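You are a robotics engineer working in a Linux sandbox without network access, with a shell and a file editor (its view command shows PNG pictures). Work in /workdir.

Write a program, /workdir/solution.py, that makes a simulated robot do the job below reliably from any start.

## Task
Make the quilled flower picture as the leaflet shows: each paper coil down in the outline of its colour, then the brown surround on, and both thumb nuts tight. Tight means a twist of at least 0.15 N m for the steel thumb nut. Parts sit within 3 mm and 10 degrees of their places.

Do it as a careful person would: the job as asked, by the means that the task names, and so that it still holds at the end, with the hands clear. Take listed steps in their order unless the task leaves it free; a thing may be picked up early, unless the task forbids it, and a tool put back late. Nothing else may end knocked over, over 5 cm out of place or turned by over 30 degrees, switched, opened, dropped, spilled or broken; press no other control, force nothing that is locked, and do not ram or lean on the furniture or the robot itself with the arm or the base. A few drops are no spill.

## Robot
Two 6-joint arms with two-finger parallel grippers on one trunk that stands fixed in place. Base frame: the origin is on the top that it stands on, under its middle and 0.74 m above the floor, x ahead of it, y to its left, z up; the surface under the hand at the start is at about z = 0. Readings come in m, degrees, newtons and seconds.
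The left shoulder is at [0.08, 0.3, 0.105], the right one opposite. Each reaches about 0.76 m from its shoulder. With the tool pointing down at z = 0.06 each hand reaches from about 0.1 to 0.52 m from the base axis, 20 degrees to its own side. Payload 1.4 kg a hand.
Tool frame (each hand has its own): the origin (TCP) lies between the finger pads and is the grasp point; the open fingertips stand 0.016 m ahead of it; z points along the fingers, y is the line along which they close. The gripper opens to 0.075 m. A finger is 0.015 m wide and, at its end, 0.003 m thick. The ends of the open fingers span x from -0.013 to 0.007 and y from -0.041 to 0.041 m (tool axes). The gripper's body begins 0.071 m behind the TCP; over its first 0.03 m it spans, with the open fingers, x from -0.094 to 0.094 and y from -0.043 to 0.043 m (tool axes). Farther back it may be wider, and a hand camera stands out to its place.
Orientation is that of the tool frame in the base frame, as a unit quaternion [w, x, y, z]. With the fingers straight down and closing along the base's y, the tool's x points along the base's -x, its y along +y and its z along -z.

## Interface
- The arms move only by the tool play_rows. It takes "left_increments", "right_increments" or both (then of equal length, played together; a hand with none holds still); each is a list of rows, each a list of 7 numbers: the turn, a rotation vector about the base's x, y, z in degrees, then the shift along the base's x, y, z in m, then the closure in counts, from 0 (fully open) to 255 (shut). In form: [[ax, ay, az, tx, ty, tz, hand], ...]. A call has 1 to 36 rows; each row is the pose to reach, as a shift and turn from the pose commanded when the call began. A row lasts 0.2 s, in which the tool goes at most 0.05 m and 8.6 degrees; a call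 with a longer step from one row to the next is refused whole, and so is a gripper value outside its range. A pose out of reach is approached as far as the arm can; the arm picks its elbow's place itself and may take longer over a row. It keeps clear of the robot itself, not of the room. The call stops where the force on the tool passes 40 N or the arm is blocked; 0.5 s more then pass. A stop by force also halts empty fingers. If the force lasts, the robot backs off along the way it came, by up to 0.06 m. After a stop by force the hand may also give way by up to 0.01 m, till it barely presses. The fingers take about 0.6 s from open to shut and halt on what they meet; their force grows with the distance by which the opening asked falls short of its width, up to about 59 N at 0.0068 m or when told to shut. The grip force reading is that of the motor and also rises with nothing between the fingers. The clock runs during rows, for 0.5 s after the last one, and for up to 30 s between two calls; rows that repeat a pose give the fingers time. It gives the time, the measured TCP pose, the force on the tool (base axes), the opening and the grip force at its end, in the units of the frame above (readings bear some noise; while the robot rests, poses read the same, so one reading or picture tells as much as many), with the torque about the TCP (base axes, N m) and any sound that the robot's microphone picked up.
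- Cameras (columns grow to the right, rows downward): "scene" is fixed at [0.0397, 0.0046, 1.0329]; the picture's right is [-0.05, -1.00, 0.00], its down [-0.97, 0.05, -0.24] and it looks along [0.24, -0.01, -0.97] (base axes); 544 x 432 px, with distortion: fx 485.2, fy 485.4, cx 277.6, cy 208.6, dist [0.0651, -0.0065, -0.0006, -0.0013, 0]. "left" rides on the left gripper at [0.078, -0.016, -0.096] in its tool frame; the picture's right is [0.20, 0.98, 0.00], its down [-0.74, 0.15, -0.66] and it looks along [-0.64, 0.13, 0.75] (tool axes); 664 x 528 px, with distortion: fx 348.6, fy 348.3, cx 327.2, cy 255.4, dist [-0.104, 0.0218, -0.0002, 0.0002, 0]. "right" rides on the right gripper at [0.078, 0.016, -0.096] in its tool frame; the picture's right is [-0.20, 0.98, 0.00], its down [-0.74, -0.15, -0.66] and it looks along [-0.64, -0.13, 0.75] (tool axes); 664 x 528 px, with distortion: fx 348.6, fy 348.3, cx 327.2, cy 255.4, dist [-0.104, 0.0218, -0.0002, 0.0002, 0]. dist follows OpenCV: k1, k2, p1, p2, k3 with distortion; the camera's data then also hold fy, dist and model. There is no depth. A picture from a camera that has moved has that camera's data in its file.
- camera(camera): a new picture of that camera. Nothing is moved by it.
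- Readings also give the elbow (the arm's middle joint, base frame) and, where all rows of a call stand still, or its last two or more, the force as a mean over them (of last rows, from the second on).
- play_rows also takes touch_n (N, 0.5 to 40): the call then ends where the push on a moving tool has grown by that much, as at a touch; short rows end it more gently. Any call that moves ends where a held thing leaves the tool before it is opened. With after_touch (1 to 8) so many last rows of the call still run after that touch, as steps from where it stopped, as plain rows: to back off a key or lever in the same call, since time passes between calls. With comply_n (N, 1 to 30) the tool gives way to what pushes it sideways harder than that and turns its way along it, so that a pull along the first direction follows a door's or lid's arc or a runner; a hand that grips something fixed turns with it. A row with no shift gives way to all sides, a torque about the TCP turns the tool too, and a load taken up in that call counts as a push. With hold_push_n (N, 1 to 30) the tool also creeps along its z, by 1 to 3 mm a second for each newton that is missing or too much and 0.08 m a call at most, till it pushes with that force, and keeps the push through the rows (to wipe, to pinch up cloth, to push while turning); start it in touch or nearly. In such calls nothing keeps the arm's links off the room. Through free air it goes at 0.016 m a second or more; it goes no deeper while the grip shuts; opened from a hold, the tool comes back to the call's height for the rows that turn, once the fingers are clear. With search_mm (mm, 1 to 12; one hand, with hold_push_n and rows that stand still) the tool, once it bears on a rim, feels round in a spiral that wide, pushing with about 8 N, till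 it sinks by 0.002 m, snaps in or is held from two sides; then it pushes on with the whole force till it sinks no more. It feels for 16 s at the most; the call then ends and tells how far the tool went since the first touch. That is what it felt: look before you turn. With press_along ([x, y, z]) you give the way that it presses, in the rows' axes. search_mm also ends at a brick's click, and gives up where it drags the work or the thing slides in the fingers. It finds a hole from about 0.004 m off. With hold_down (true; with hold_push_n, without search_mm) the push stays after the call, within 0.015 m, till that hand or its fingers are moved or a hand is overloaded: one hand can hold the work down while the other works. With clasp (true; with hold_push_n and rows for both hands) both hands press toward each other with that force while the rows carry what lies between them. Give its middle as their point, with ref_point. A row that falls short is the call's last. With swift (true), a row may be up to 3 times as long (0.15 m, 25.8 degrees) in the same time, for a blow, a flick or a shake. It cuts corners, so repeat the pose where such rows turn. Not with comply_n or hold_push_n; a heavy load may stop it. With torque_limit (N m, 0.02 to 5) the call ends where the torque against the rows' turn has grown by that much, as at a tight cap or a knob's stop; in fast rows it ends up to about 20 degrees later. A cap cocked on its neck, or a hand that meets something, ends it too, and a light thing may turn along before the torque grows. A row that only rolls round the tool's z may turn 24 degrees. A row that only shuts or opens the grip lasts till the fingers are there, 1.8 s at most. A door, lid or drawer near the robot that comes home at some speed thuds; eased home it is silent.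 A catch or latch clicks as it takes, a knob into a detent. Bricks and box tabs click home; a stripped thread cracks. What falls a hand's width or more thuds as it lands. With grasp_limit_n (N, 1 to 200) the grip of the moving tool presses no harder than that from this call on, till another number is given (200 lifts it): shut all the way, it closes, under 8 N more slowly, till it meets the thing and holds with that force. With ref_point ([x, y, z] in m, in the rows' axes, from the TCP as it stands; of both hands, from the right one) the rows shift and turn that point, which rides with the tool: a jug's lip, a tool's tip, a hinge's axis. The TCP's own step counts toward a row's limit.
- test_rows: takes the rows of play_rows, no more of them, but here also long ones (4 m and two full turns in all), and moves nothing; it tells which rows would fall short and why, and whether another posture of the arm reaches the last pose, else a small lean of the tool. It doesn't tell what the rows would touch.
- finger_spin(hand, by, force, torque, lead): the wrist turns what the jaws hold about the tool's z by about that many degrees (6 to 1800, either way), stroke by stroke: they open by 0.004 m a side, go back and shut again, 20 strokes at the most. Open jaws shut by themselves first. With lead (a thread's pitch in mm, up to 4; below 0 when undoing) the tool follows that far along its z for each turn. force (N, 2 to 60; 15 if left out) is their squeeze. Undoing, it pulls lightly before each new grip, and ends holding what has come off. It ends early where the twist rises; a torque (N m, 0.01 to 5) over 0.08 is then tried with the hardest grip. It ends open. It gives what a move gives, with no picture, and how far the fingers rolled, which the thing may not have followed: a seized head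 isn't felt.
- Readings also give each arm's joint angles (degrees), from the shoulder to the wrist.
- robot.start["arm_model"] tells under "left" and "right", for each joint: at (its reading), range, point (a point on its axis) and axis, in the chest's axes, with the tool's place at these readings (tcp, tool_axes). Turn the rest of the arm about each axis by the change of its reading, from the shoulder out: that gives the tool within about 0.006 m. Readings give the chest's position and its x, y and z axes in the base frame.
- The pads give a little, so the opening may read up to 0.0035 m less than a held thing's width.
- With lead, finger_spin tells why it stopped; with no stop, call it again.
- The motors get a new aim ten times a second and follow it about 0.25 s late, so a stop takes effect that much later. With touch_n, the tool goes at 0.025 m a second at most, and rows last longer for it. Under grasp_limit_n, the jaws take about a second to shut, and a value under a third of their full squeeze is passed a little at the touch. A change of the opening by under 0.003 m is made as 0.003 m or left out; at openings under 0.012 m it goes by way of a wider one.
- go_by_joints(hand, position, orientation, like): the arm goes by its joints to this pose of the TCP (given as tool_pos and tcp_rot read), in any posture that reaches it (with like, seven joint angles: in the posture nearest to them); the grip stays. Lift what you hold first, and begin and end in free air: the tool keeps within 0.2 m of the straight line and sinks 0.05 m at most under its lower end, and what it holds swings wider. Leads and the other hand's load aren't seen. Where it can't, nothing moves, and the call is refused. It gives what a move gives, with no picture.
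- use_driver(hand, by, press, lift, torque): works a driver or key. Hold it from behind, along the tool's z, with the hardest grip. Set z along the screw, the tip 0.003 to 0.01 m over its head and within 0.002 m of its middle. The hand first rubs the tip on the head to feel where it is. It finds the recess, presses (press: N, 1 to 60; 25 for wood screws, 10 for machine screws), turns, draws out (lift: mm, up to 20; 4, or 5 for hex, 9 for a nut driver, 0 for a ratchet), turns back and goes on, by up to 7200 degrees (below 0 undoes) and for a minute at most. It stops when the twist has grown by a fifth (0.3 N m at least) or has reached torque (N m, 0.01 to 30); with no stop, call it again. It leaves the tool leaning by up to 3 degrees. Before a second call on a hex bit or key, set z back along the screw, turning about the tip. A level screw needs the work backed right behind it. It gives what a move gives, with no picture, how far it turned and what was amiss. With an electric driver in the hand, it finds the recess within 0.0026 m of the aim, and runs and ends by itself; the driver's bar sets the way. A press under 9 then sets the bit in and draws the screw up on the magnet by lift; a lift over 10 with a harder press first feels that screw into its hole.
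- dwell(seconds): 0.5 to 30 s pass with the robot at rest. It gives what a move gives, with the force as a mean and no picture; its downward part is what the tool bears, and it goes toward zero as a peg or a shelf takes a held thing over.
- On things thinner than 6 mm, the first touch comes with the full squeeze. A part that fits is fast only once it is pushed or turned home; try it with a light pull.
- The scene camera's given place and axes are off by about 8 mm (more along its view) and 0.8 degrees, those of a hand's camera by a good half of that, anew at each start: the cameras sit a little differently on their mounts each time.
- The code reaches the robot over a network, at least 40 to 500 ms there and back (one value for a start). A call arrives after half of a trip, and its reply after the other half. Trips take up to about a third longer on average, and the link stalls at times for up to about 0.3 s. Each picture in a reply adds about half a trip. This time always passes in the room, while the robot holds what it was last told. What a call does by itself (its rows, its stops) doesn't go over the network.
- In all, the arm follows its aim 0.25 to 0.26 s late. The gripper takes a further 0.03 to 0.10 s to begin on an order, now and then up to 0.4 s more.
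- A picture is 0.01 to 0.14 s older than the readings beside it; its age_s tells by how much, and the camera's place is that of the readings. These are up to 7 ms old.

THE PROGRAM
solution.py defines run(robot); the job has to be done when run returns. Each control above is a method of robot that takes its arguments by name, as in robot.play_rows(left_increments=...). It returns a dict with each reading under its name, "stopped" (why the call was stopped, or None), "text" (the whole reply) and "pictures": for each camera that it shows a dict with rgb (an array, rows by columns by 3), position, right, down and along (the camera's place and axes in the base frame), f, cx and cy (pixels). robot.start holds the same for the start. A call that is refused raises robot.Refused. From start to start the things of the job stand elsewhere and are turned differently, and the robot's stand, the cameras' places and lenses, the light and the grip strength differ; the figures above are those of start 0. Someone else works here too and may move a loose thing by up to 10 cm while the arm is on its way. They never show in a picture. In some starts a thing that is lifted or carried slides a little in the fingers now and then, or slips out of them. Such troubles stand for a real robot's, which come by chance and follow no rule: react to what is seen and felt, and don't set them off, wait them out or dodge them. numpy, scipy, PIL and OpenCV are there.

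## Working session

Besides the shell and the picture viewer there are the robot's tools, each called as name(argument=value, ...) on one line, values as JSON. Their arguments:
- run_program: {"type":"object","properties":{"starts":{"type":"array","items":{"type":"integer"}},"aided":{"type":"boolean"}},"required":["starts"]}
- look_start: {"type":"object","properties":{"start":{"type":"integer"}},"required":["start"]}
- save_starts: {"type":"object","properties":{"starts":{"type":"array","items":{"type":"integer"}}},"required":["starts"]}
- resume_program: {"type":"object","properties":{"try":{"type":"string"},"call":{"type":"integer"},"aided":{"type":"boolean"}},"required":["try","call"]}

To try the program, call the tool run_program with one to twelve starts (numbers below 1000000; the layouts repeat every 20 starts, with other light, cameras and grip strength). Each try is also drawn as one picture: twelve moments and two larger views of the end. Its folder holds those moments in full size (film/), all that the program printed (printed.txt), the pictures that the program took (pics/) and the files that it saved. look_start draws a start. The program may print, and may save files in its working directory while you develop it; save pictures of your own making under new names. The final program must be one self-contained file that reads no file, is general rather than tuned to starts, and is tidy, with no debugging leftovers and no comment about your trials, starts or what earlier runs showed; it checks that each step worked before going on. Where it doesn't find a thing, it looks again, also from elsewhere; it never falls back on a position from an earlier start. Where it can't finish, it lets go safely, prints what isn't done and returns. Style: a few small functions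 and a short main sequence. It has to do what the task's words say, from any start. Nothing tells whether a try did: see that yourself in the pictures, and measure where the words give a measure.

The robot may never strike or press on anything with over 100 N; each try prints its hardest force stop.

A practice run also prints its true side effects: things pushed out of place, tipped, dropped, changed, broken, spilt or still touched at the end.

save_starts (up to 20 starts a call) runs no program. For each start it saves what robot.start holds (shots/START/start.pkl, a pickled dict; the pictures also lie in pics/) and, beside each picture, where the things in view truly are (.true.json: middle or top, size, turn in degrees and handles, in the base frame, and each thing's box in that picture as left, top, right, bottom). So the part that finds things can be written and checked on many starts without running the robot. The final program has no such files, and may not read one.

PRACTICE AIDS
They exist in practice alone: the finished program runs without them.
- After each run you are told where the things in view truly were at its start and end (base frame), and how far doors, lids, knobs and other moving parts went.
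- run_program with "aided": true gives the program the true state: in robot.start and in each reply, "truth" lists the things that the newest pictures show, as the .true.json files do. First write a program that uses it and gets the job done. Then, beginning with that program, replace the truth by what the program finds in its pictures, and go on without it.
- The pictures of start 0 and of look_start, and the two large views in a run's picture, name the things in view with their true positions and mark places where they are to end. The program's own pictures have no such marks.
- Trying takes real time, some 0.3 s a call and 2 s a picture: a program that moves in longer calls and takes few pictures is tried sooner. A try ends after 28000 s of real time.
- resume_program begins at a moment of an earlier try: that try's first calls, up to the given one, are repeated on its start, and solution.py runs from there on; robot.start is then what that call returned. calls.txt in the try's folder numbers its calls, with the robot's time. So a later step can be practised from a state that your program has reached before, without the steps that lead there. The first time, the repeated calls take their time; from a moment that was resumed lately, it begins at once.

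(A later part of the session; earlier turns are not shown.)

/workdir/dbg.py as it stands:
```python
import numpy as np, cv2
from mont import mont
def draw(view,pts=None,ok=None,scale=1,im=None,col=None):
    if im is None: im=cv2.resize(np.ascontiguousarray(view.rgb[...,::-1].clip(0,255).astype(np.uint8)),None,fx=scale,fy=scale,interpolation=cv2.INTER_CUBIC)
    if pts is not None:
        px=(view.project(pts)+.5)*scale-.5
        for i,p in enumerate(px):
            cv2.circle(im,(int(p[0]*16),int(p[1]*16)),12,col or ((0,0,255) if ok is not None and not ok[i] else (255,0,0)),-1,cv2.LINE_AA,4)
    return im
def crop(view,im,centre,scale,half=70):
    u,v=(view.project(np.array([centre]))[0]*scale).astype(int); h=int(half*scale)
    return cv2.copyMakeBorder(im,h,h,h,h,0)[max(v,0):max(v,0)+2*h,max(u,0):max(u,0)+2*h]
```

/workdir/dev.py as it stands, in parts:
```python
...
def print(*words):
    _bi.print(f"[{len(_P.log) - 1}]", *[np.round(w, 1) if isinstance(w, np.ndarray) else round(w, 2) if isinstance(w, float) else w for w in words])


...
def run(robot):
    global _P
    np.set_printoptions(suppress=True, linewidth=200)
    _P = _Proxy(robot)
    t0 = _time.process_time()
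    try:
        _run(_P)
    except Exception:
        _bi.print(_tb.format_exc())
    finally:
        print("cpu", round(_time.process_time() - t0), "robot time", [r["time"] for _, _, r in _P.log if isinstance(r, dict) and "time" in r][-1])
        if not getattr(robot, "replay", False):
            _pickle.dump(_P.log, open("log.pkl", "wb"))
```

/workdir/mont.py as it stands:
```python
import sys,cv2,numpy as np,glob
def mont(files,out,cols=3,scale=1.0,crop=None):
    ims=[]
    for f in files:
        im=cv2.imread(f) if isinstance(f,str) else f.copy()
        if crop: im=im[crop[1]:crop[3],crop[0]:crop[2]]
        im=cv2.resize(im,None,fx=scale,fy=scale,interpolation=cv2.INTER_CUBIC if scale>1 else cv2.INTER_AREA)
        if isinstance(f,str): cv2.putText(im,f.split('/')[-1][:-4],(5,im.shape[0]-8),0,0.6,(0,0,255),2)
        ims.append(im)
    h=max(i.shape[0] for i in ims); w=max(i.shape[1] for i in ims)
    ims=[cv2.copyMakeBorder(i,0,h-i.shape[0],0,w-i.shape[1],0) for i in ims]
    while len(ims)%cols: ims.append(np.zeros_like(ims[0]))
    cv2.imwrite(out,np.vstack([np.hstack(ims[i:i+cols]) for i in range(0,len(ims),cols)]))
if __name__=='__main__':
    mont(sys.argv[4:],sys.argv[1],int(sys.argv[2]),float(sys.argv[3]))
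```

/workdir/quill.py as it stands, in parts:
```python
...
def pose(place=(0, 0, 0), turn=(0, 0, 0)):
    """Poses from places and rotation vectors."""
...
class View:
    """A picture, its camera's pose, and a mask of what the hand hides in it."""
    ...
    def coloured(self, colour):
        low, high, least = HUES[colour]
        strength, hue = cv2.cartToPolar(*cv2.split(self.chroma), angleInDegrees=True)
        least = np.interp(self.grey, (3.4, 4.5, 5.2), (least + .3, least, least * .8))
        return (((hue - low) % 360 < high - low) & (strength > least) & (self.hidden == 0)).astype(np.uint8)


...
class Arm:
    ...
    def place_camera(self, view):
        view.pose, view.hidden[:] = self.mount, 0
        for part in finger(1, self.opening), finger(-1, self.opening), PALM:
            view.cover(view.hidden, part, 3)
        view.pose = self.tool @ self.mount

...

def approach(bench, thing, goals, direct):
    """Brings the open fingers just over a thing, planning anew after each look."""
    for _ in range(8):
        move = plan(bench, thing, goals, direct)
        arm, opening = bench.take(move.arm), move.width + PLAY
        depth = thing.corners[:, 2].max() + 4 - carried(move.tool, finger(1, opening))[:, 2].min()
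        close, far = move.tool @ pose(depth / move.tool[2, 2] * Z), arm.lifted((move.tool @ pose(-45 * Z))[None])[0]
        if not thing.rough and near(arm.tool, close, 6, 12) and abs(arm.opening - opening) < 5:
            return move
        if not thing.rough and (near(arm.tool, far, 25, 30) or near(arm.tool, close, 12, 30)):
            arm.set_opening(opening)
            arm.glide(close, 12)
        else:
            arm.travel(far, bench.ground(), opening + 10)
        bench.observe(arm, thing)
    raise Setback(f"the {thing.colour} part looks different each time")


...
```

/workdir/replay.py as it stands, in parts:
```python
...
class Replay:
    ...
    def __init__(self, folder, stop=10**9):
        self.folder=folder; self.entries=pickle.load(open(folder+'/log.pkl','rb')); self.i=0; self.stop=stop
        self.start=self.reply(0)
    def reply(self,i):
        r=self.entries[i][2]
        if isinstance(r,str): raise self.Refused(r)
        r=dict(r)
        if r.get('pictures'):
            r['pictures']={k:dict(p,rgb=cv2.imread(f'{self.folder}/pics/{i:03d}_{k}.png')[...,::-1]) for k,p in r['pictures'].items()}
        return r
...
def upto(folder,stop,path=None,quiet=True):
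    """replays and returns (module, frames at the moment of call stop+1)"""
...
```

run_program(starts=[3,4,6,10], aided=true)

```text
start 3: the program ran to its end; ended at 208 s after 101 calls; force stops 0; side effects: none; picture: runs/007_start3/film.png
truly, at the start (base frame, m): centre coil middle [0.201, -0.134, 0.009], turned 80.0 degrees; petal coil middle [0.252, -0.31, 0.025], turned 46.0 degrees; petal coil middle [0.462, -0.364, 0.025], turned 89.0 degrees; petal coil middle [0.198, -0.021, 0.009], turned -92.0 degrees; petal coil middle [0.334, -0.224, 0.025], turned 90.0 degrees; petal coil middle [0.542, -0.282, 0.025], turned 19.0 degrees; leaf coil middle [0.53, 0.035, 0.025], turned -77.0 degrees; bud coil middle [0.2, -0.216, 0.009], turned 7.0 degrees; leaf coil middle [0.49, -0.21, 0.025], turned -126.0 degrees; bud coil middle [0.532, -0.152, 0.025], turned 100.0 degrees; picture surround middle [0.335, 0.3, 0.03], turned -90.0 degrees; steel thumb nut middle [0.483, -0.101, 0.023], turned -154.0 degrees; steel thumb nut middle [0.531, 0.121, 0.023], turned -106.0 degrees; quilling board middle [0.38, 0.035, 0.013], turned -90.0 degrees; picture panel middle [0.335, 0.035, 0.034], turned -90.0 degrees; orange t-shirt middle [0.394, 0.607, 0.038], its own corners (two of the hem, then the upper outer ends) [[0.35, 0.622, 0.005], [0.405, 0.625, 0.005], [0.493, 0.626, 0.005], [0.349, 0.555, 0.005]], the middle of its top edge [0.424, 0.605, 0.061], 19% lying open
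truly, at the end (base frame, m): centre coil middle [0.355, 0.035, 0.037], turned -178.0 degrees; petal coil middle [0.396, 0.035, 0.037], turned -1.0 degrees; petal coil middle [0.462, -0.364, 0.025], turned 89.0 degrees; petal coil middle [0.198, -0.021, 0.009], turned -92.0 degrees; petal coil middle [0.334, -0.224, 0.025], turned 90.0 degrees; petal coil middle [0.368, 0.074, 0.037], turned 72.0 degrees; leaf coil middle [0.53, 0.035, 0.025], turned -77.0 degrees; bud coil middle [0.2, -0.216, 0.009], turned 7.0 degrees; leaf coil middle [0.49, -0.21, 0.025], turned -126.0 degrees; bud coil middle [0.532, -0.152, 0.025], turned 100.0 degrees; picture surround middle [0.335, 0.3, 0.03], turned -90.0 degrees; steel thumb nut middle [0.483, -0.101, 0.023], turned -154.0 degrees; steel thumb nut middle [0.531, 0.121, 0.023], turned -106.0 degrees; orange t-shirt middle [0.394, 0.607, 0.038], its own corners (two of the hem, then the upper outer ends) [[0.35, 0.622, 0.005], [0.405, 0.625, 0.005], [0.493, 0.626, 0.005], [0.349, 0.555, 0.005]], the middle of its top edge [0.424, 0.605, 0.061], 19% lying open; grey shirt tray middle [0.4, 0.615, 0.043], turned -90.0 degrees
ped
[53] the orange part can't be grasped
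[53] the orange part can't be grasped
[53] the orange part can't be grasped
[53] the orange part can't be grasped
[53] the orange part can't be grasped
[53] the orange part can't be grasped
[53] the orange part can't be grasped
[59] red right final 0 [ -83.7 -345.7   24.3] 0 tilt 10
[63] in hand 0.74 [-0.9 -0.1  0.2 -0.4 -0.1  0.2] free [-1.1 -0.1  0.5 -0.9 -0.3  0.4] at [ 4.4 -0.1 16.8] 22.8
[66] in hand 0.84 [-0.   0.  -0.1 -0.  -0.4 -0.1] free [-0.1  0.  -0.  -0.2 -0.5  0. ] at [ 4.4 -0.1 16.7] 22.8
[66]   off [ 1.5  0.8 22.4  0.2 -0.5  0.1] [-5.9, -5.6, -2.1]
[68] in hand 0.85 [-0. -0.  0.  0. -0.  0.] free [-0.1 -0.   0.1  0.1 -0.1 -0. ] at [ 4.3 -0.2 16.8] 22.8
[68]   off [ 0.5 -0.2 12.1 -0.1 -0.2  0. ] [-6.8, -6.8, -2.5]
[70] in hand 0.84 [-0. -0.  0. -0. -0.  0.] free [-0.1 -0.   0.1  0.  -0.1  0. ] at [ 4.3 -0.2 16.8] 22.8
[70]   off [-1.3 -0.3  7.8 -0.1  0.3  0.1] [-2.1, -0.8, -0.6]
[72] in hand 0.84 [-0. -0.  0.  0. -0. -0.] free [-0.1 -0.   0.1  0.1 -0.1 -0.1] at [ 4.3 -0.2 16.8] 22.8
[72]   off [-0.1  0.5  8.6 -0.1  0.2  0.1] [2.4, 3.8, 0.5]
[74] in hand 0.78 [ 0.1  0.   0.  -0.1  0.3 -0. ] free [ 0.2  0.1 -0.2 -0.4  0.4  0.1] at [ 4.4 -0.2 16.8] 22.8
[74]   off [ 0.4 -0.4 -0.2  0.   0.1 -0.4] [0.7, 0.6, 0.4]
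[77]   seated 0.71 [ 0.1 -0.5 -0.3  0.2  0.1 -0.2] [ 1.2 -0.4 -1.5  1.9 -0.9 -0.4]
[82] blue right final 0 [ 208.1 -317.7   24.2] 0 tilt 10
[85] in hand 0.74 [-0.9 -0.3 -0.8  0.2 -0.5 -0.1] free [-0.3 -0.1 -1.5  0.  -0.1  0. ] at [ 5.4 -0.3 15.8] 22.8
[88] in hand 0.71 [ 0.2  0.  -0.2  0.1  0.2  0. ] free [ 0.5  0.  -0.6  0.4  0.5 -0. ] at [ 5.6 -0.2 15.6] 22.8
[88]   off [-1.3 -0.  23.2 -0.  -0.3  0.3] [-2.8, -2.3, -0.2]
[90] in hand 0.71 [ 0.1  0.  -0.1  0.   0.1 -0.1] free [ 0.2  0.  -0.2 -0.1  0.2 -0. ] at [ 5.6 -0.2 15.5] 22.8
[90]   off [-0.6  0.4 11.1 -0.4  0.4  0.2] [-1.9, -1.0, -0.1]
[92] in hand 0.71 [ 0.1  0.  -0.1  0.   0.1  0. ] free [ 0.3  0.1 -0.3 -0.2  0.2  0.1] at [ 5.7 -0.2 15.5] 22.8
[92]   off [-0.8  0.4  9.5 -0.1  0.1 -0.1] [-1.6, -3.3, -2.1]
[94] in hand 0.7 [ 0.  0. -0.  0.  0. -0.] free [ 0.1  0.  -0.1  0.   0.1  0. ] at [ 5.7 -0.2 15.4] 22.8
[94]   off [-0.2  0.2  6.9 -0.   0.  -0.1] [3.1, 4.7, 0.9]
[96] in hand 0.72 [-0.  0.  0. -0. -0. -0.] free [ 0.   0.  -0.1 -0.1  0.   0.1] at [ 5.7 -0.2 15.5] 22.8
[96]   off [ 0.  -0.2  0.9  0.3 -0.2 -0.1] [5.1, 7.1, 2.4]
[99]   seated 0.77 [ 0.1 -0.3 -0.2 -0.1  0.3  0.3] [ 0.   0.2 -0.8  1.   2.1 -0.1]
[101] cpu 12 robot time 208.3

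start 4: the program ran to its end; ended at 203 s after 126 calls; force stops 0; side effects: none; picture: runs/007_start4/film.png
truly, at the start (base frame, m): centre coil middle [0.178, -0.007, 0.009], turned 70.0 degrees; petal coil middle [0.225, -0.348, 0.025], turned -6.0 degrees; petal coil middle [0.496, -0.216, 0.025], turned -153.0 degrees; petal coil middle [0.192, -0.136, 0.009], turned -71.0 degrees; petal coil middle [0.345, -0.218, 0.025], turned -147.0 degrees; petal coil middle [0.358, -0.349, 0.025], turned 78.0 degrees; leaf coil middle [0.414, -0.167, 0.025], turned 47.0 degrees; bud coil middle [0.183, -0.25, 0.009], turned -106.0 degrees; leaf coil middle [0.501, -0.347, 0.025], turned -50.0 degrees; bud coil middle [0.513, -0.011, 0.025], turned 120.0 degrees; picture surround middle [0.335, 0.3, 0.03], turned -90.0 degrees; steel thumb nut middle [0.515, -0.09, 0.023], turned 2.0 degrees; steel thumb nut middle [0.473, 0.141, 0.023], turned 71.0 degrees; quilling board middle [0.38, 0.035, 0.013], turned -90.0 degrees; picture panel middle [0.335, 0.035, 0.034], turned -90.0 degrees; orange t-shirt middle [0.394, 0.607, 0.038], its own corners (two of the hem, then the upper outer ends) [[0.35, 0.622, 0.005], [0.405, 0.625, 0.005], [0.493, 0.626, 0.005], [0.349, 0.555, 0.005]], the middle of its top edge [0.424, 0.605, 0.061], 19% lying open
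truly, at the end (base frame, m): centre coil middle [0.355, 0.036, 0.037], turned 127.0 degrees; petal coil middle [0.396, 0.035, 0.037], turned -1.0 degrees; petal coil middle [0.368, -0.004, 0.037], turned -72.0 degrees; petal coil middle [0.192, -0.136, 0.009], turned -71.0 degrees; petal coil middle [0.345, -0.218, 0.025], turned -147.0 degrees; petal coil middle [0.368, 0.074, 0.037], turned 72.0 degrees; leaf coil middle [0.414, -0.167, 0.025], turned 47.0 degrees; bud coil middle [0.183, -0.25, 0.009], turned -106.0 degrees; leaf coil middle [0.501, -0.347, 0.025], turned -50.0 degrees; bud coil middle [0.513, -0.011, 0.025], turned 120.0 degrees; picture surround middle [0.335, 0.3, 0.03], turned -90.0 degrees; steel thumb nut middle [0.515, -0.09, 0.023], turned 2.0 degrees; steel thumb nut middle [0.473, 0.141, 0.023], turned 71.0 degrees; grey shirt tray middle [0.4, 0.615, 0.043], turned -90.0 degrees
[-0.1 -0.1  0.1  0.7 -0.2 -0.2] at [-7.4 -0.4 15.1] 22.8
[63]   off [ 0.2  0.8  1.6  0.3 -0.2 -0.1] [-3.5, -3.3, 2.8]
[66]   seated 0.87 [ 0.4 -0.3 -0.2 -0.1  0.  -0.1] [ 0.3  0.3 -1.1  0.5  0.2 -0.1]
[71] red right relay 0.0 [-110.9 -383.9   24.3] 1 tilt 10
[81] red right final 0 [-77.  -74.7  35.9] 0 tilt 10
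[85] in hand 0.79 [-0.3 -0.2 -0.4  0.1 -0.4  0.1] free [-0.3 -0.2 -0.5  0.1 -0.4  0.1] at [ 5.6 -0.2 15.4] 23.0
[87] in hand 0.83 [-0.1  0.  -0.  -0.  -0.4 -0.1] free [-0.3 -0.1  0.2  0.1 -0.6 -0.2] at [ 5.5 -0.2 15.4] 23.0
[87]   off [ 0.2 -0.1 23.7  0.2 -0.7  0.3] [0.4, 0.6, 0.9]
[89] in hand 0.83 [-0. -0.  0. -0. -0.  0.] free [-0.2 -0.   0.2  0.1 -0.1 -0. ] at [ 5.5 -0.2 15.4] 23.0
[89]   off [-0.6 -0.5 10.8 -0.3  0.2  0.3] [4.8, 5.2, 1.4]
[91] in hand 0.84 [-0. -0.  0.  0. -0. -0.] free [-0.1 -0.   0.1  0.1 -0.1 -0.1] at [ 5.4 -0.2 15.5] 23.0
[91]   off [ 1.2  1.3 11.   0.  -0.2  0. ] [-2.6, -4.0, -1.2]
[93] in hand 0.82 [-0. -0.  0.  0. -0. -0.] free [-0.2 -0.1  0.2  0.2 -0.1 -0.1] at [ 5.4 -0.2 15.5] 23.0
[93]   off [-1.  -0.8  6.2 -0.2  0.   0. ] [4.1, 3.9, 0.5]
[95] in hand 0.78 [ 0.1 -0.  -0.   0.   0.5  0.1] free [ 0.3  0.1 -0.3  0.   0.7  0.1] at [ 5.5 -0.3 15.5] 23.0
[95]   off [ 0.   0.1  2.1  0.   0.3 -0.1] [-3.2, -2.7, -0.9]
[98]   seated 0.72 [-0.3  0.  -0.2  0.3  0.2 -0.1] [ 0.2  0.3 -0.9  2.6 -0.5 -0.4]
[106] blue right final 0 [  22.8 -384.7   24.3] 0 tilt 10
[110] in hand 0.75 [ 0.1 -0.4 -0.5 -0.  -0.6 -0.3] free [ 0.4 -0.3 -0.9 -0.4 -0.4 -0.1] at [ 5.6 -0.4 16.1] 23.0
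[113] in hand 0.73 [ 0.1  0.  -0.2  0.1  0.1  0.1] free [ 0.5  0.1 -0.6  0.   0.4  0.1] at [ 5.7 -0.4 15.9] 23.0
[113]   off [-0.1 -0.1 23.   0.2 -0.2  0.3] [2.5, 3.5, 0.3]
[115] in hand 0.73 [ 0.1  0.  -0.1  0.   0.1 -0. ] free [ 0.4  0.1 -0.5 -0.1  0.4  0.1] at [ 5.8 -0.4 15.8] 23.0
[115]   off [-1.1 -1.  12.4 -0.3  0.2  0.1] [-1.3, -2.5, -0.4]
[117] in hand 0.73 [ 0.1  0.  -0.1 -0.   0.1 -0.1] free [ 0.3  0.1 -0.4 -0.2  0.3  0.1] at [ 5.9 -0.3 15.7] 23.0
[117]   off [ 0.9  0.1  6.8 -0.4 -0.1  0.1] [3.4, 5.8, 0.5]
[119] in hand 0.72 [ 0.1  0.  -0.1 -0.   0.1  0. ] free [ 0.2  0.1 -0.2 -0.2  0.2  0.1] at [ 5.9 -0.3 15.6] 23.0
[119]   off [ 1.   1.4  9.7  0.3 -0.1 -0.2] [0.9, 1.9, 0.6]
[121] in hand 0.73 [ 0.  0. -0. -0.  0.  0.] free [ 0.2  0.1 -0.3 -0.2  0.2  0.1] at [ 6.  -0.3 15.6] 23.0
[121]   off [-0.  -0.2  1.9  0.2 -0.  -0.2] [-6.3, -8.4, -2.3]
[124]   seated 0.76 [ 0.1 -0.3 -0.3 -0.2  0.4 -0.1] [ 0.1  0.3 -1.   1.   1.9 -0.4]
[126] cpu 11 robot time 203.1

start 6: the program ran to its end; ended at 639 s after 271 calls; force stops 0; side effects: none; picture: runs/007_start6/film.png
truly, at the start (base frame, m): centre coil middle [0.339, -0.115, 0.025], turned -127.0 degrees; petal coil middle [0.273, -0.34, 0.025], turned 176.0 degrees; petal coil middle [0.333, -0.401, 0.009], turned -18.0 degrees; petal coil middle [0.189, 0.02, 0.009], turned 100.0 degrees; petal coil middle [0.342, -0.182, 0.025], turned 31.0 degrees; petal coil middle [0.468, -0.345, 0.025], turned 151.0 degrees; leaf coil middle [0.467, -0.132, 0.025], turned 108.0 degrees; bud coil middle [0.191, -0.215, 0.009], turned 124.0 degrees; leaf coil middle [0.47, -0.263, 0.025], turned 172.0 degrees; bud coil middle [0.531, 0.106, 0.025], turned 178.0 degrees; picture surround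 middle [0.335, 0.3, 0.03], turned -90.0 degrees; steel thumb nut middle [0.519, -0.096, 0.023], turned 12.0 degrees; steel thumb nut middle [0.517, 0.017, 0.023], turned -108.0 degrees; quilling board middle [0.38, 0.035, 0.013], turned -90.0 degrees; picture panel middle [0.335, 0.035, 0.034], turned -90.0 degrees; orange t-shirt middle [0.394, 0.607, 0.038], its own corners (two of the hem, then the upper outer ends) [[0.35, 0.622, 0.005], [0.405, 0.625, 0.005], [0.493, 0.626, 0.005], [0.349, 0.555, 0.005]], the middle of its top edge [0.424, 0.605, 0.061], 19% lying open
truly, at the end (base frame, m): centre coil middle [0.355, 0.035, 0.037], turned -67.0 degrees; petal coil middle [0.396, 0.035, 0.037], turned 1.0 degrees; petal coil middle [0.333, -0.401, 0.009], turned -18.0 degrees; petal coil middle [0.189, 0.02, 0.009], turned 100.0 degrees; petal coil middle [0.342, -0.182, 0.025], turned 31.0 degrees; petal coil middle [0.368, 0.075, 0.037], turned 72.0 degrees; leaf coil middle [0.467, -0.132, 0.025], turned 108.0 degrees; bud coil middle [0.191, -0.215, 0.009], turned 124.0 degrees; leaf coil middle [0.47, -0.263, 0.025], turned 172.0 degrees; bud coil middle [0.531, 0.106, 0.025], turned 178.0 degrees; picture surround middle [0.335, 0.3, 0.03], turned -90.0 degrees; steel thumb nut middle [0.519, -0.096, 0.023], turned 12.0 degrees; steel thumb nut middle [0.517, 0.017, 0.023], turned -108.0 degrees; orange t-shirt middle [0.394, 0.607, 0.038], its own corners (two of the hem, then the upper outer ends) [[0.35, 0.622, 0.005], [0.405, 0.625, 0.005], [0.493, 0.626, 0.005], [0.349, 0.555, 0.005]], the middle of its top edge [0.424, 0.605, 0.061], 19% lying open; grey shirt tray middle [0.4, 0.615, 0.043], turned -90.0 degrees
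 was
[170] the orange part is not where it was
[181] the orange part is not where it was
[192] the orange part is not where it was
[198] red right relay 0.0 [ -62.8 -375.9   24.5] 0 tilt 0
[212] red left final 0 [-80.8 -74.1  36. ] 0 tilt 0
[216] in hand 0.67 [-0.6  0.4 -0.   0.2 -0.8  0.1] free [-1.1  0.6  0.6 -0.1 -1.8  0.4] at [ 3.2  0.4 15.7] 23.1
[219] in hand 0.8 [ 0.  -0.  -0.1 -0.1 -0.2 -0.1] free [-0.2  0.1  0.2 -0.6 -0.6  0.1] at [ 3.2  0.4 15.7] 23.1
[219]   off [ 1.1 -2.6 22.8 -0.1 -0.2 -0. ] [-1.1, 0.4, 0.2]
[221] in hand 0.74 [ 0.1  0.  -0.1 -0.  -0.1  0.3] free [-0.2  0.1  0.2 -0.4 -0.5  0.5] at [ 3.3  0.4 15.6] 23.1
[221]   off [-0.3 -0.2 10.8  0.2  0.1 -0.3] [0.1, 0.1, -0.6]
[223] in hand 0.74 [ 0.  0. -0. -0. -0. -0.] free [-0.2  0.1  0.2 -0.7 -0.3  0.2] at [ 3.3  0.4 15.6] 23.1
[223]   off [0.3 0.5 9.4 0.2 0.1 0.1] [-2.6, 1.9, -0.7]
[225] in hand 0.74 [ 0.  -0.  -0.  -0.   0.   0.1] free [-0.2  0.1  0.2 -0.5 -0.3  0.2] at [ 3.3  0.4 15.6] 23.1
[225]   off [ 0.5  0.4  9.1 -0.  -0.3  0. ] [-6.0, 3.9, -1.4]
[227] in hand 0.76 [-0.1  0.   0.  -0.   0.1 -0.3] free [-0.3  0.1  0.3 -0.4 -0.1 -0.2] at [ 3.2  0.4 15.6] 23.1
[227]   off [ 0.3  0.5  1.1  0.1 -0.   0.3] [6.9, -3.9, 5.1]
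[230]   seated 0.77 [-0.1  0.1 -0.2 -0.   0.3  1.4] [ 0.4  0.4 -1.2  1.5 -0.2  1.1]
[237] blue right relay 0.0 [ 133.3 -381.1   24.6] 0 tilt 0
[251] blue left final 0 [-80.  -75.4  36.1] 0 tilt 0
[255] in hand 0.75 [ 0.1  0.2  0.3 -0.2 -0.   0.5] free [-0.4  0.4  0.9 -0.9 -0.5  1. ] at [-5.8  0.2 16.1] 23.1
[258] in hand 0.69 [-0.1  0.1  0.2 -0.   0.2  0.1] free [-0.5  0.2  0.6 -0.7 -0.1  0.4] at [-5.9  0.3 16.3] 23.1
[258]   off [-3.  -1.3 21.3  0.2  0.1  0. ] [1.2, -0.9, 0.4]
[260] in hand 0.72 [-0.   0.   0.  -0.1 -0.  -0. ] free [-0.3  0.2  0.4 -1.  -0.3  0.2] at [-6.   0.3 16.3] 23.1
[260]   off [ 0.1  1.3 14.2  0.1  0.1  0.1] [-0.5, -0.3, 0.9]
[262] in hand 0.74 [ 0.   0.  -0.  -0.1 -0.   0.1] free [-0.3  0.2  0.3 -0.9 -0.2  0.3] at [-6.   0.3 16.3] 23.1
[262]   off [ 0.9 -0.   7.5 -0.4 -0.3  0.1] [1.8, -1.2, 1.0]
[264] in hand 0.74 [-0.   0.   0.  -0.1 -0.  -0. ] free [-0.3  0.2  0.3 -1.  -0.2  0.2] at [-6.   0.3 16.3] 23.1
[264]   off [ 0.3  0.5  8.9 -0.2 -0.1  0.1] [-1.8, 2.7, -1.4]
[266] in hand 0.74 [-0.  0.  0. -0. -0.  0.] free [-0.1  0.1  0.1 -0.3 -0.1  0.1] at [-6.   0.3 16.3] 23.1
[266]   off [ 0.2  0.2  1.  -0.2 -0.   0.1] [0.2, 0.3, 0.9]
[269]   seated 0.9 [ 0.1  0.5 -0.1  0.1 -0.1  0. ] [ 0.2 -0.5 -1.5 -1.5 -1.5 -0.5]
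[271] cpu 33 robot time 638.6

start 10: the program ran to its end; ended at 183 s after 116 calls; force stops 0; side effects: none; picture: runs/007_start10/film.png
truly, at the start (base frame, m): centre coil middle [0.175, -0.109, 0.009], turned 175.0 degrees; petal coil middle [0.232, -0.33, 0.025], turned -95.0 degrees; petal coil middle [0.441, -0.197, 0.025], turned -177.0 degrees; petal coil middle [0.261, -0.16, 0.025], turned -41.0 degrees; petal coil middle [0.523, -0.233, 0.025], turned -56.0 degrees; petal coil middle [0.518, -0.292, 0.025], turned 51.0 degrees; leaf coil middle [0.42, -0.14, 0.025], turned -20.0 degrees; bud coil middle [0.183, -0.297, 0.009], turned -104.0 degrees; leaf coil middle [0.331, -0.219, 0.025], turned -106.0 degrees; bud coil middle [0.522, -0.162, 0.025], turned -117.0 degrees; picture surround middle [0.335, 0.3, 0.03], turned -90.0 degrees; steel thumb nut middle [0.52, -0.086, 0.023], turned 60.0 degrees; steel thumb nut middle [0.477, 0.187, 0.023], turned 125.0 degrees; quilling board middle [0.38, 0.035, 0.013], turned -90.0 degrees; picture panel middle [0.335, 0.035, 0.034], turned -90.0 degrees; orange t-shirt middle [0.394, 0.607, 0.038], its own corners (two of the hem, then the upper outer ends) [[0.35, 0.622, 0.005], [0.405, 0.625, 0.005], [0.493, 0.626, 0.005], [0.349, 0.555, 0.005]], the middle of its top edge [0.424, 0.605, 0.061], 19% lying open
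truly, at the end (base frame, m): centre coil middle [0.355, 0.035, 0.037], turned -128.0 degrees; petal coil middle [0.397, 0.035, 0.037], turned 0.0 degrees; petal coil middle [0.368, -0.005, 0.037], turned -72.0 degrees; petal coil middle [0.261, -0.16, 0.025], turned -41.0 degrees; petal coil middle [0.523, -0.233, 0.025], turned -56.0 degrees; petal coil middle [0.368, 0.074, 0.037], turned 72.0 degrees; leaf coil middle [0.42, -0.14, 0.025], turned -20.0 degrees; bud coil middle [0.183, -0.297, 0.009], turned -104.0 degrees; leaf coil middle [0.331, -0.219, 0.025], turned -106.0 degrees; bud coil middle [0.522, -0.162, 0.025], turned -117.0 degrees; picture surround middle [0.335, 0.3, 0.03], turned -90.0 degrees; steel thumb nut middle [0.52, -0.086, 0.023], turned 60.0 degrees; steel thumb nut middle [0.477, 0.187, 0.023], turned 125.0 degrees; orange t-shirt middle [0.394, 0.607, 0.038], its own corners (two of the hem, then the upper outer ends) [[0.35, 0.622, 0.005], [0.405, 0.625, 0.005], [0.493, 0.626, 0.005], [0.349, 0.555, 0.005]], the middle of its top edge [0.424, 0.605, 0.061], 19% lying open; grey shirt tray middle [0.4, 0.615, 0.043], turned -90.0 degrees
0.4]
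[64] in hand 0.67 [ 0.  -0.   0.   0.1 -0.1 -0.2] free [-0.1 -0.1  0.1  0.8 -0.1 -0.3] at [-7.2 -0.4 16.8] 22.9
[64]   off [-0.1  0.6  0.2  0.3 -0.4 -0. ] [2.3, 3.2, 2.3]
[67]   seated 0.92 [ 0.1 -0.6 -0.1 -0.1  0.  -0.2] [ 0.  -0.2 -0.8  0.3  0.5 -0.2]
[74] red right final 0 [-104.  -366.4   24.1] 0 tilt 10
[78] in hand 0.69 [-1.  -0.3 -0.3 -0.1 -0.4  0.8] free [-1.1 -0.2 -0.3 -0.5 -0.5  1. ] at [ 5.  -0.3 15.7] 22.9
[81] in hand 0.86 [ 0.1  0.  -0.2  0.1 -0.3 -0.1] free [ 0.3  0.  -0.5  0.2 -0.1 -0.2] at [ 5.  -0.3 15.5] 22.9
[81]   off [-1.5  0.5 21.5  0.2 -0.2  0.4] [2.5, 2.7, 1.4]
[83] in hand 0.86 [ 0.   0.  -0.1  0.  -0.   0.1] free [ 0.1 -0.  -0.1  0.2  0.  -0. ] at [ 5.1 -0.3 15.5] 22.9
[83]   off [-1.8  0.1 14.7 -0.1 -0.   0.1] [-4.3, -3.6, -0.4]
[85] in hand 0.85 [ 0.  -0.  -0.1  0.1  0.1 -0. ] free [ 0.1 -0.1 -0.1  0.4  0.1 -0.2] at [ 5.1 -0.3 15.4] 22.9
[85]   off [-0.5  0.2  8.7 -0.2  0.2  0. ] [0.8, 1.6, 0.7]
[87] in hand 0.82 [ 0.  -0.   0.   0.   0.1  0.1] free [ 0.  -0.1  0.   0.4  0.2 -0.1] at [ 5.1 -0.3 15.4] 22.9
[87]   off [-0.3 -0.6  7.  -0.1  0.3 -0.1] [4.8, 4.0, 1.9]
[89] in hand 0.8 [ 0.1  0.  -0.1 -0.   0.2 -0. ] free [ 0.4  0.1 -0.5 -0.3  0.6  0.1] at [ 5.2 -0.3 15.4] 22.9
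[89]   off [ 1.   0.   2.4  0.2  0.3 -0.1] [-2.8, -3.0, -0.5]
[92]   seated 0.74 [ 0.6  0.3 -0.2  0.2  0.1 -0. ] [ 1.3  0.5 -1.2  2.1 -0.7 -0.4]
[97] blue right final 0 [ 183.8 -327.5   24.2] 0 tilt 10
[100] in hand 0.7 [-0.2 -0.2 -0.1 -0.2 -0.4  0.3] free [-0.3 -0.2  0.1 -0.5 -0.6  0.4] at [ 5.  -0.2 15.3] 22.9
[103] in hand 0.69 [ 0.1  0.  -0.1  0.  -0.1  0. ] free [ 0.1  0.  -0.2  0.2  0.  -0. ] at [ 5.  -0.2 15.3] 22.9
[103]   off [-1.8 -0.1 20.6  0.1  0.3  0.3] [7.3, 8.3, 0.9]
[105] in hand 0.69 [ 0.  -0.  -0.   0.   0.1 -0. ] free [ 0.1 -0.  -0.1  0.2  0.1 -0. ] at [ 5.  -0.2 15.3] 22.9
[105]   off [ 0.3 -0.3 13.1 -0.3  0.1 -0.1] [4.9, 5.8, 1.2]
[107] in hand 0.69 [ 0.  0. -0. -0.  0. -0.] free [ 0.1  0.  -0.1 -0.1  0.1 -0. ] at [ 5.1 -0.2 15.2] 22.9
[107]   off [ 0.4 -0.1  8.9 -0.  -0.2 -0.1] [3.9, 3.8, 1.6]
[109] in hand 0.7 [ 0. -0. -0.  0. -0. -0.] free [ 0. -0. -0.  0.  0. -0.] at [ 5.1 -0.2 15.2] 22.9
[109]   off [ 0.2 -0.3  9.4  0.1 -0.2 -0.1] [-5.0, -5.8, -1.9]
[111] in hand 0.7 [-0.1 -0.   0.   0.   0.1 -0.1] free [-0.1 -0.   0.1  0.2  0.1 -0.2] at [ 5.  -0.2 15.3] 22.9
[111]   off [-0.1  0.6  1.8  0.1  0.   0.1] [4.1, 5.7, 4.3]
[114]   seated 0.78 [-0.2  0.2 -0.2 -0.1  0.3  0.1] [-0.2  0.7 -0.8  1.   2.1 -0.2]
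[116] cpu 8 robot time 183.3
```

```bash
cd /workdir && grep -v "in hand\|  off" runs/007_start3/printed.txt | head -30 | cut -c1-200; echo; grep -v "in hand\|  off" runs/007_start6/printed.txt | head -30| cut -c1-200
```

```text
[32] yellow right final 0 [-135.5 -168.8    9.9] 2 tilt 0
[49]   seated 0.91 [-0.1  0.1  0.2  0.3 -0.   3.5] [-0.  -1.1  2.1  0.2 -0.2 16.6]
[53] the orange part can't be grasped
[53] the orange part can't be grasped
[53] the orange part can't be grasped
[53] the orange part can't be grasped
[53] the orange part can't be grasped
[53] the orange part can't be grasped
[53] the orange part can't be grasped
[53] the orange part can't be grasped
[53] the orange part can't be grasped
[53] the orange part can't be grasped
[53] the orange part can't be grasped
[53] the orange part can't be grasped
[53] the orange part can't be grasped
[53] the orange part can't be grasped
[59] red right final 0 [ -83.7 -345.7   24.3] 0 tilt 10
[77]   seated 0.71 [ 0.1 -0.5 -0.3  0.2  0.1 -0.2] [ 1.2 -0.4 -1.5  1.9 -0.9 -0.4]
[82] blue right final 0 [ 208.1 -317.7   24.2] 0 tilt 10
[99]   seated 0.77 [ 0.1 -0.3 -0.2 -0.1  0.3  0.3] [ 0.   0.2 -0.8  1.   2.1 -0.1]
[101] cpu 12 robot time 208.3

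[28] yellow right final 0 [   3.5 -150.4   24.9] 0 tilt 0
[44]   seated 0.87 [ 0.4  0.2  0.1  0.1 -0.  -0.3] [ 0.4 -0.4  1.1 -0.4  0.   2.9]
[52] the orange part is not where it was
[63] the orange part is not where it was
[74] the orange part is not where it was
[82] the orange part is not where it was
[93] the orange part is not where it was
[104] the orange part is not where it was
[115] the orange part is not where it was
[126] the orange part is not where it was
[137] the orange part is not where it was
[148] the orange part is not where it was
[159] the orange part is not where it was
[170] the orange part is not where it was
[181] the orange part is not where it was
[192] the orange part is not where it was
[198] red right relay 0.0 [ -62.8 -375.9   24.5] 0 tilt 0
[212] red left final 0 [-80.8 -74.1  36. ] 0 tilt 0
[230]   seated 0.77 [-0.1  0.1 -0.2 -0.   0.3  1.4] [ 0.4  0.4 -1.2  1.5 -0.2  1.1]
[237] blue right relay 0.0 [ 133.3 -381.1   24.6] 0 tilt 0
[251] blue left final 0 [-80.  -75.4  36.1] 0 tilt 0
[269]   seated 0.9 [ 0.1  0.5 -0.1  0.1 -0.1  0. ] [ 0.2 -0.5 -1.5 -1.5 -1.5 -0.5]
[271] cpu 33 robot time 638.6
```

View /workdir/runs/007_start6/film.png

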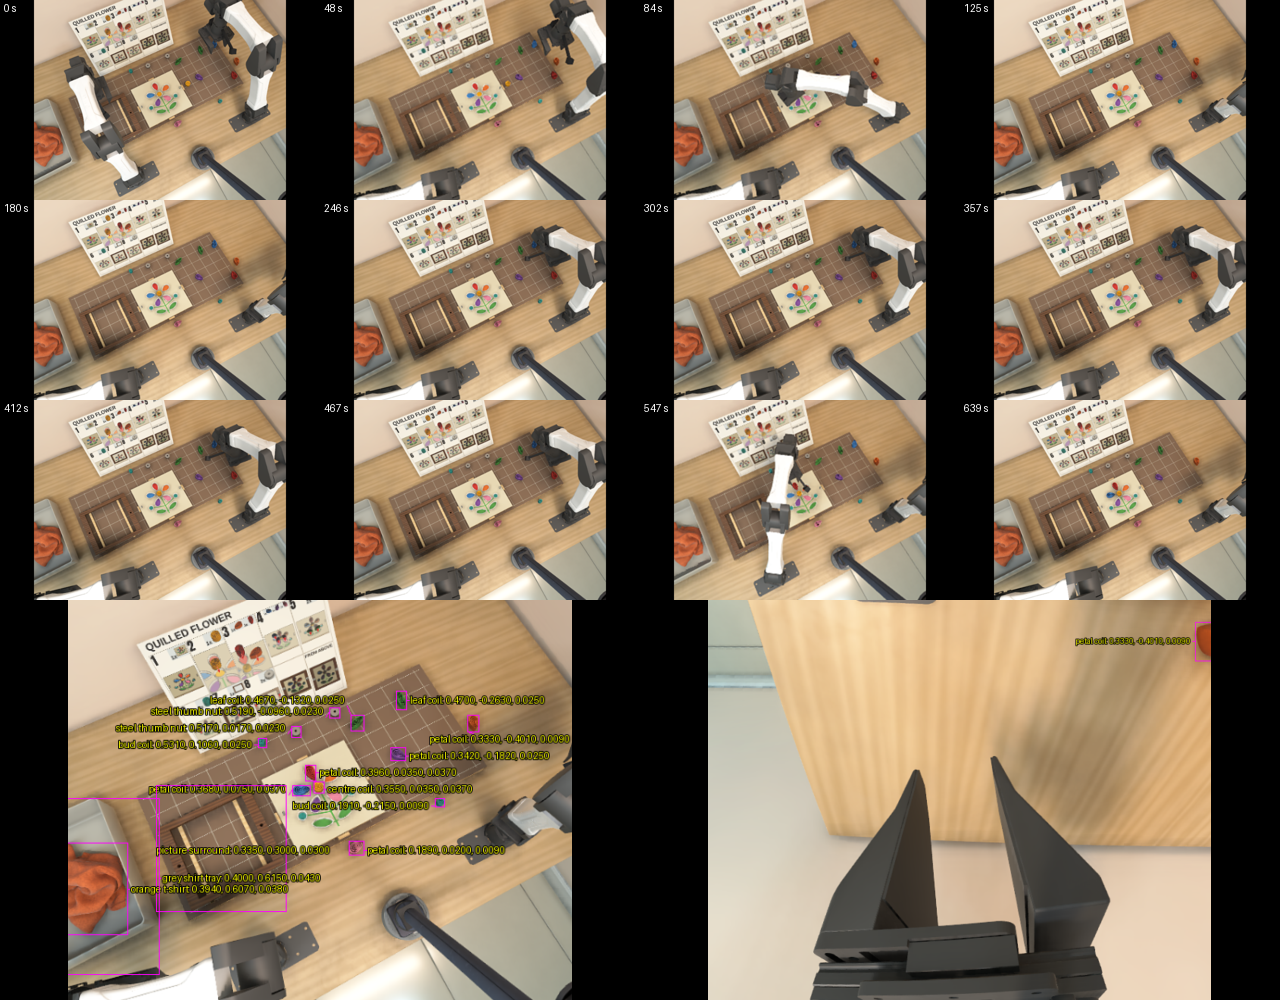

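```bash
cd /workdir && cat > t19.py <<'E'
from replay import *
from dbg import *
m,fr=upto('runs/007_start6',51)
print(fr.keys())
b=fr['approach']['bench']; arm=fr['approach']['arm']; th=fr['approach']['thing']
r=Replay('runs/007_start6'); print([ (i,e[0]) for i,e in enumerate(r.entries[45:56],45)])
v=m.View(r.reply(52)['pictures']['right'],arm.tint); arm.place_camera(v)
print(th.pose[:3,3],arm.tint)
im=draw(v,th.corners)
mask=v.coloured('orange')
st,hue=cv2.cartToPolar(*cv2.split(v.chroma),angleInDegrees=True)
mont([im,cv2.cvtColor(mask*255,8),cv2.applyColorMap(np.clip(st*150,0,255).astype(np.uint8),2),cv2.applyColorMap(np.clip((hue-280)*4,0,255).astype(np.uint8),2)],'v/a.png',2,.9)
m,fr=upto('runs/007_start3',53)
E
python3 t19.py
```

```text
Traceback (most recent call last):
  File "/workdir/t19.py", line 3, in <module>
    m,fr=upto('runs/007_start6',51)
         ~~~~^^^^^^^^^^^^^^^^^^^^^^
  File "/workdir/replay.py", line 28, in upto
    m=load(path or folder+'/solution.py'); r=Replay(folder,stop)
                                             ~~~~~~^^^^^^^^^^^^^
  File "/workdir/replay.py", line 7, in __init__
    self.folder=folder; self.entries=pickle.load(open(folder+'/log.pkl','rb')); self.i=0; self.stop=stop
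                                                 ~~~~^^^^^^^^^^^^^^^^^^^^^^^^
FileNotFoundError: [Errno 2] No such file or directory: 'runs/007_start6/log.pkl'
```

View /workdir/v/a.png

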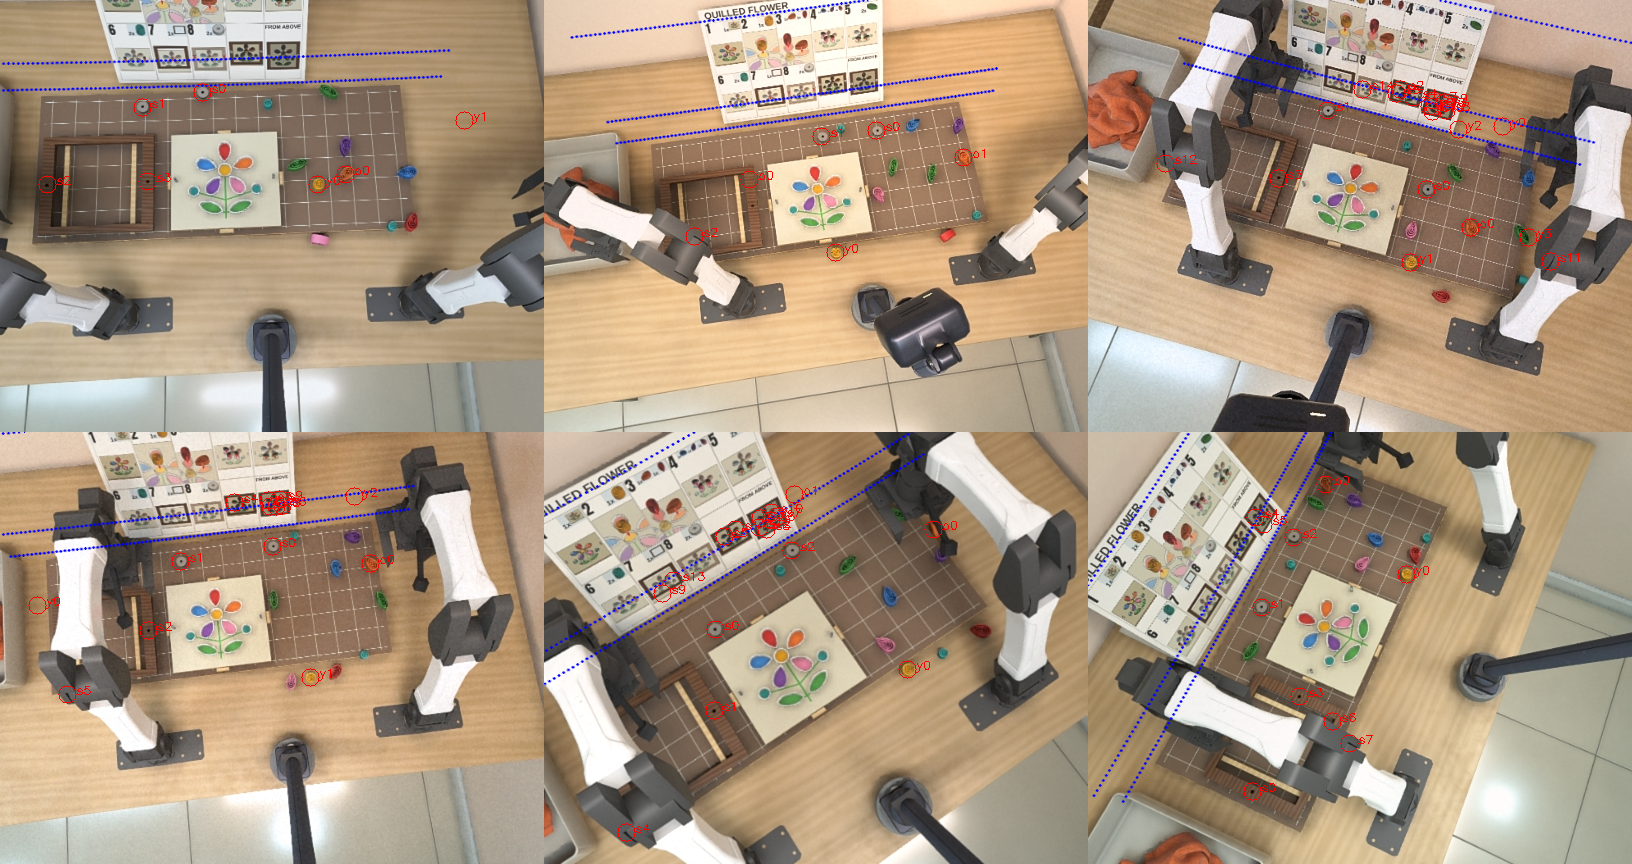

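```bash
cd /workdir && sed -i 's/if not getattr(robot, "replay", False):/if type(robot).__name__ != "Replay":/' dev.py && ls runs/007_start6/pics | grep png | sed -n 18,32p | tr '\n' ' '; ls runs/007_start3/pics | grep png | tr '\n' ' '; python3 mont.py v/a.png 2 1 runs/007_start6/pics/052_right.png runs/007_start6/pics/063_right.png runs/007_start3/pics/053_*.png runs/007_start3/pics/04[4-9]_right.png
```

```text
048_right.png 051_right.png 053_right.png 057_right.png 058_scene.png 061_right.png 065_right.png 067_right.png 068_scene.png 072_scene.png 074_right.png 078_right.png 080_right.png 082_scene.png 086_scene.png 000_left.png 000_right.png 000_scene.png 004_scene.png 005_scene.png 009_left.png 011_left.png 015_left.png 022_right.png 025_right.png 029_right.png 030_scene.png 036_right.png 040_right.png 042_right.png 046_right.png 050_right.png 053_right.png 055_right.png 057_right.png 060_right.png 063_right.png 064_scene.png 068_right.png 069_scene.png 073_right.png 075_right.png 080_right.png 084_right.png 086_right.png 088_right.png 090_right.png 093_right.png 096_right.png 097_scene.png 099_right.png 101_right.png 105_right.png 109_right.png 111_right.png 113_right.png 115_right.png 117_right.png 121_right.png [ WARN:0@0.007] global loadsave.cpp:275 findDecoder imread_('runs/007_start6/pics/052_right.png'): can't open/read file: check file path/integrity
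Traceback (most recent call last):
  File "/workdir/mont.py", line 15, in <module>
    mont(sys.argv[4:],sys.argv[1],int(sys.argv[2]),float(sys.argv[3]))
    ~~~~^^^^^^^^^^^^^^^^^^^^^^^^^^^^^^^^^^^^^^^^^^^^^^^^^^^^^^^^^^^^^^
  File "/workdir/mont.py", line 7, in mont
    im=cv2.resize(im,None,fx=scale,fy=scale,interpolation=cv2.INTER_CUBIC if scale>1 else cv2.INTER_AREA)
cv2.error: OpenCV(4.12.0) /io/opencv/modules/imgproc/src/resize.cpp:4208: error: (-215:Assertion failed) !ssize.empty() in function 'resize'
```

View /workdir/v/a.png

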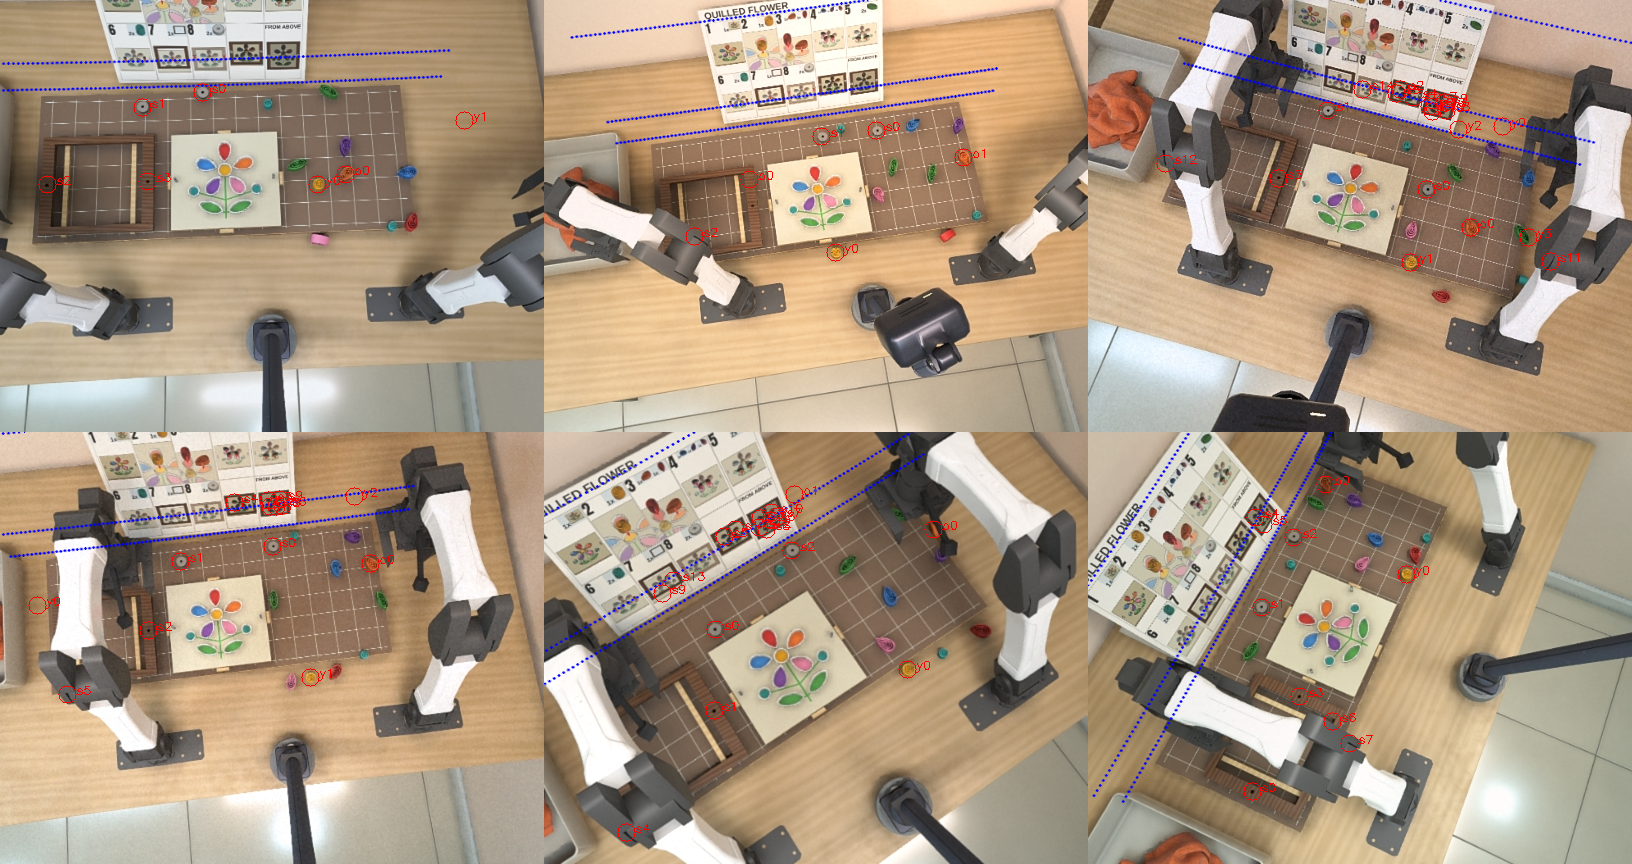

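```bash
cd /workdir && python3 - <<'E'
s=open('replay.py').read()
s=s.replace("self.start=self.reply(0)","""files=sorted(f for f in glob.glob(folder+'/pics/*.png') if '/000_' not in f)
        self.files=dict(zip([i for i,e in enumerate(self.entries) if e[0]=='camera'],files))
        self.start=self.reply(0)""").replace("cv2.imread(f'{self.folder}/pics/{i:03d}_{k}.png')","cv2.imread(self.files[i] if i else f'{self.folder}/pics/000_{k}.png')")
open('replay.py','w').write(s)
E
sed -n 50,70p runs/007_start6/calls.txt | tr '\n' ';'; python3 mont.py v/b.png 2 1 runs/007_start6/pics/061_right.png runs/007_start6/pics/065_right.png runs/007_start3/pics/064_scene.png runs/007_start3/pics/068_right.png
```

```text
50 113.7 s camera;51 116.2 s play_rows;52 116.6 s camera;53 117.2 s camera;54 121.4 s play_rows;55 124.6 s play_rows;56 125.0 s camera;57 131.2 s play_rows;58 131.6 s camera;59 136.7 s play_rows;60 140.8 s play_rows;61 141.2 s camera;62 143.7 s play_rows;63 144.1 s camera;64 144.7 s camera;65 149.0 s play_rows;66 152.4 s play_rows;67 152.8 s camera;68 158.9 s play_rows;69 159.5 s camera;70 164.5 s play_rows;
```

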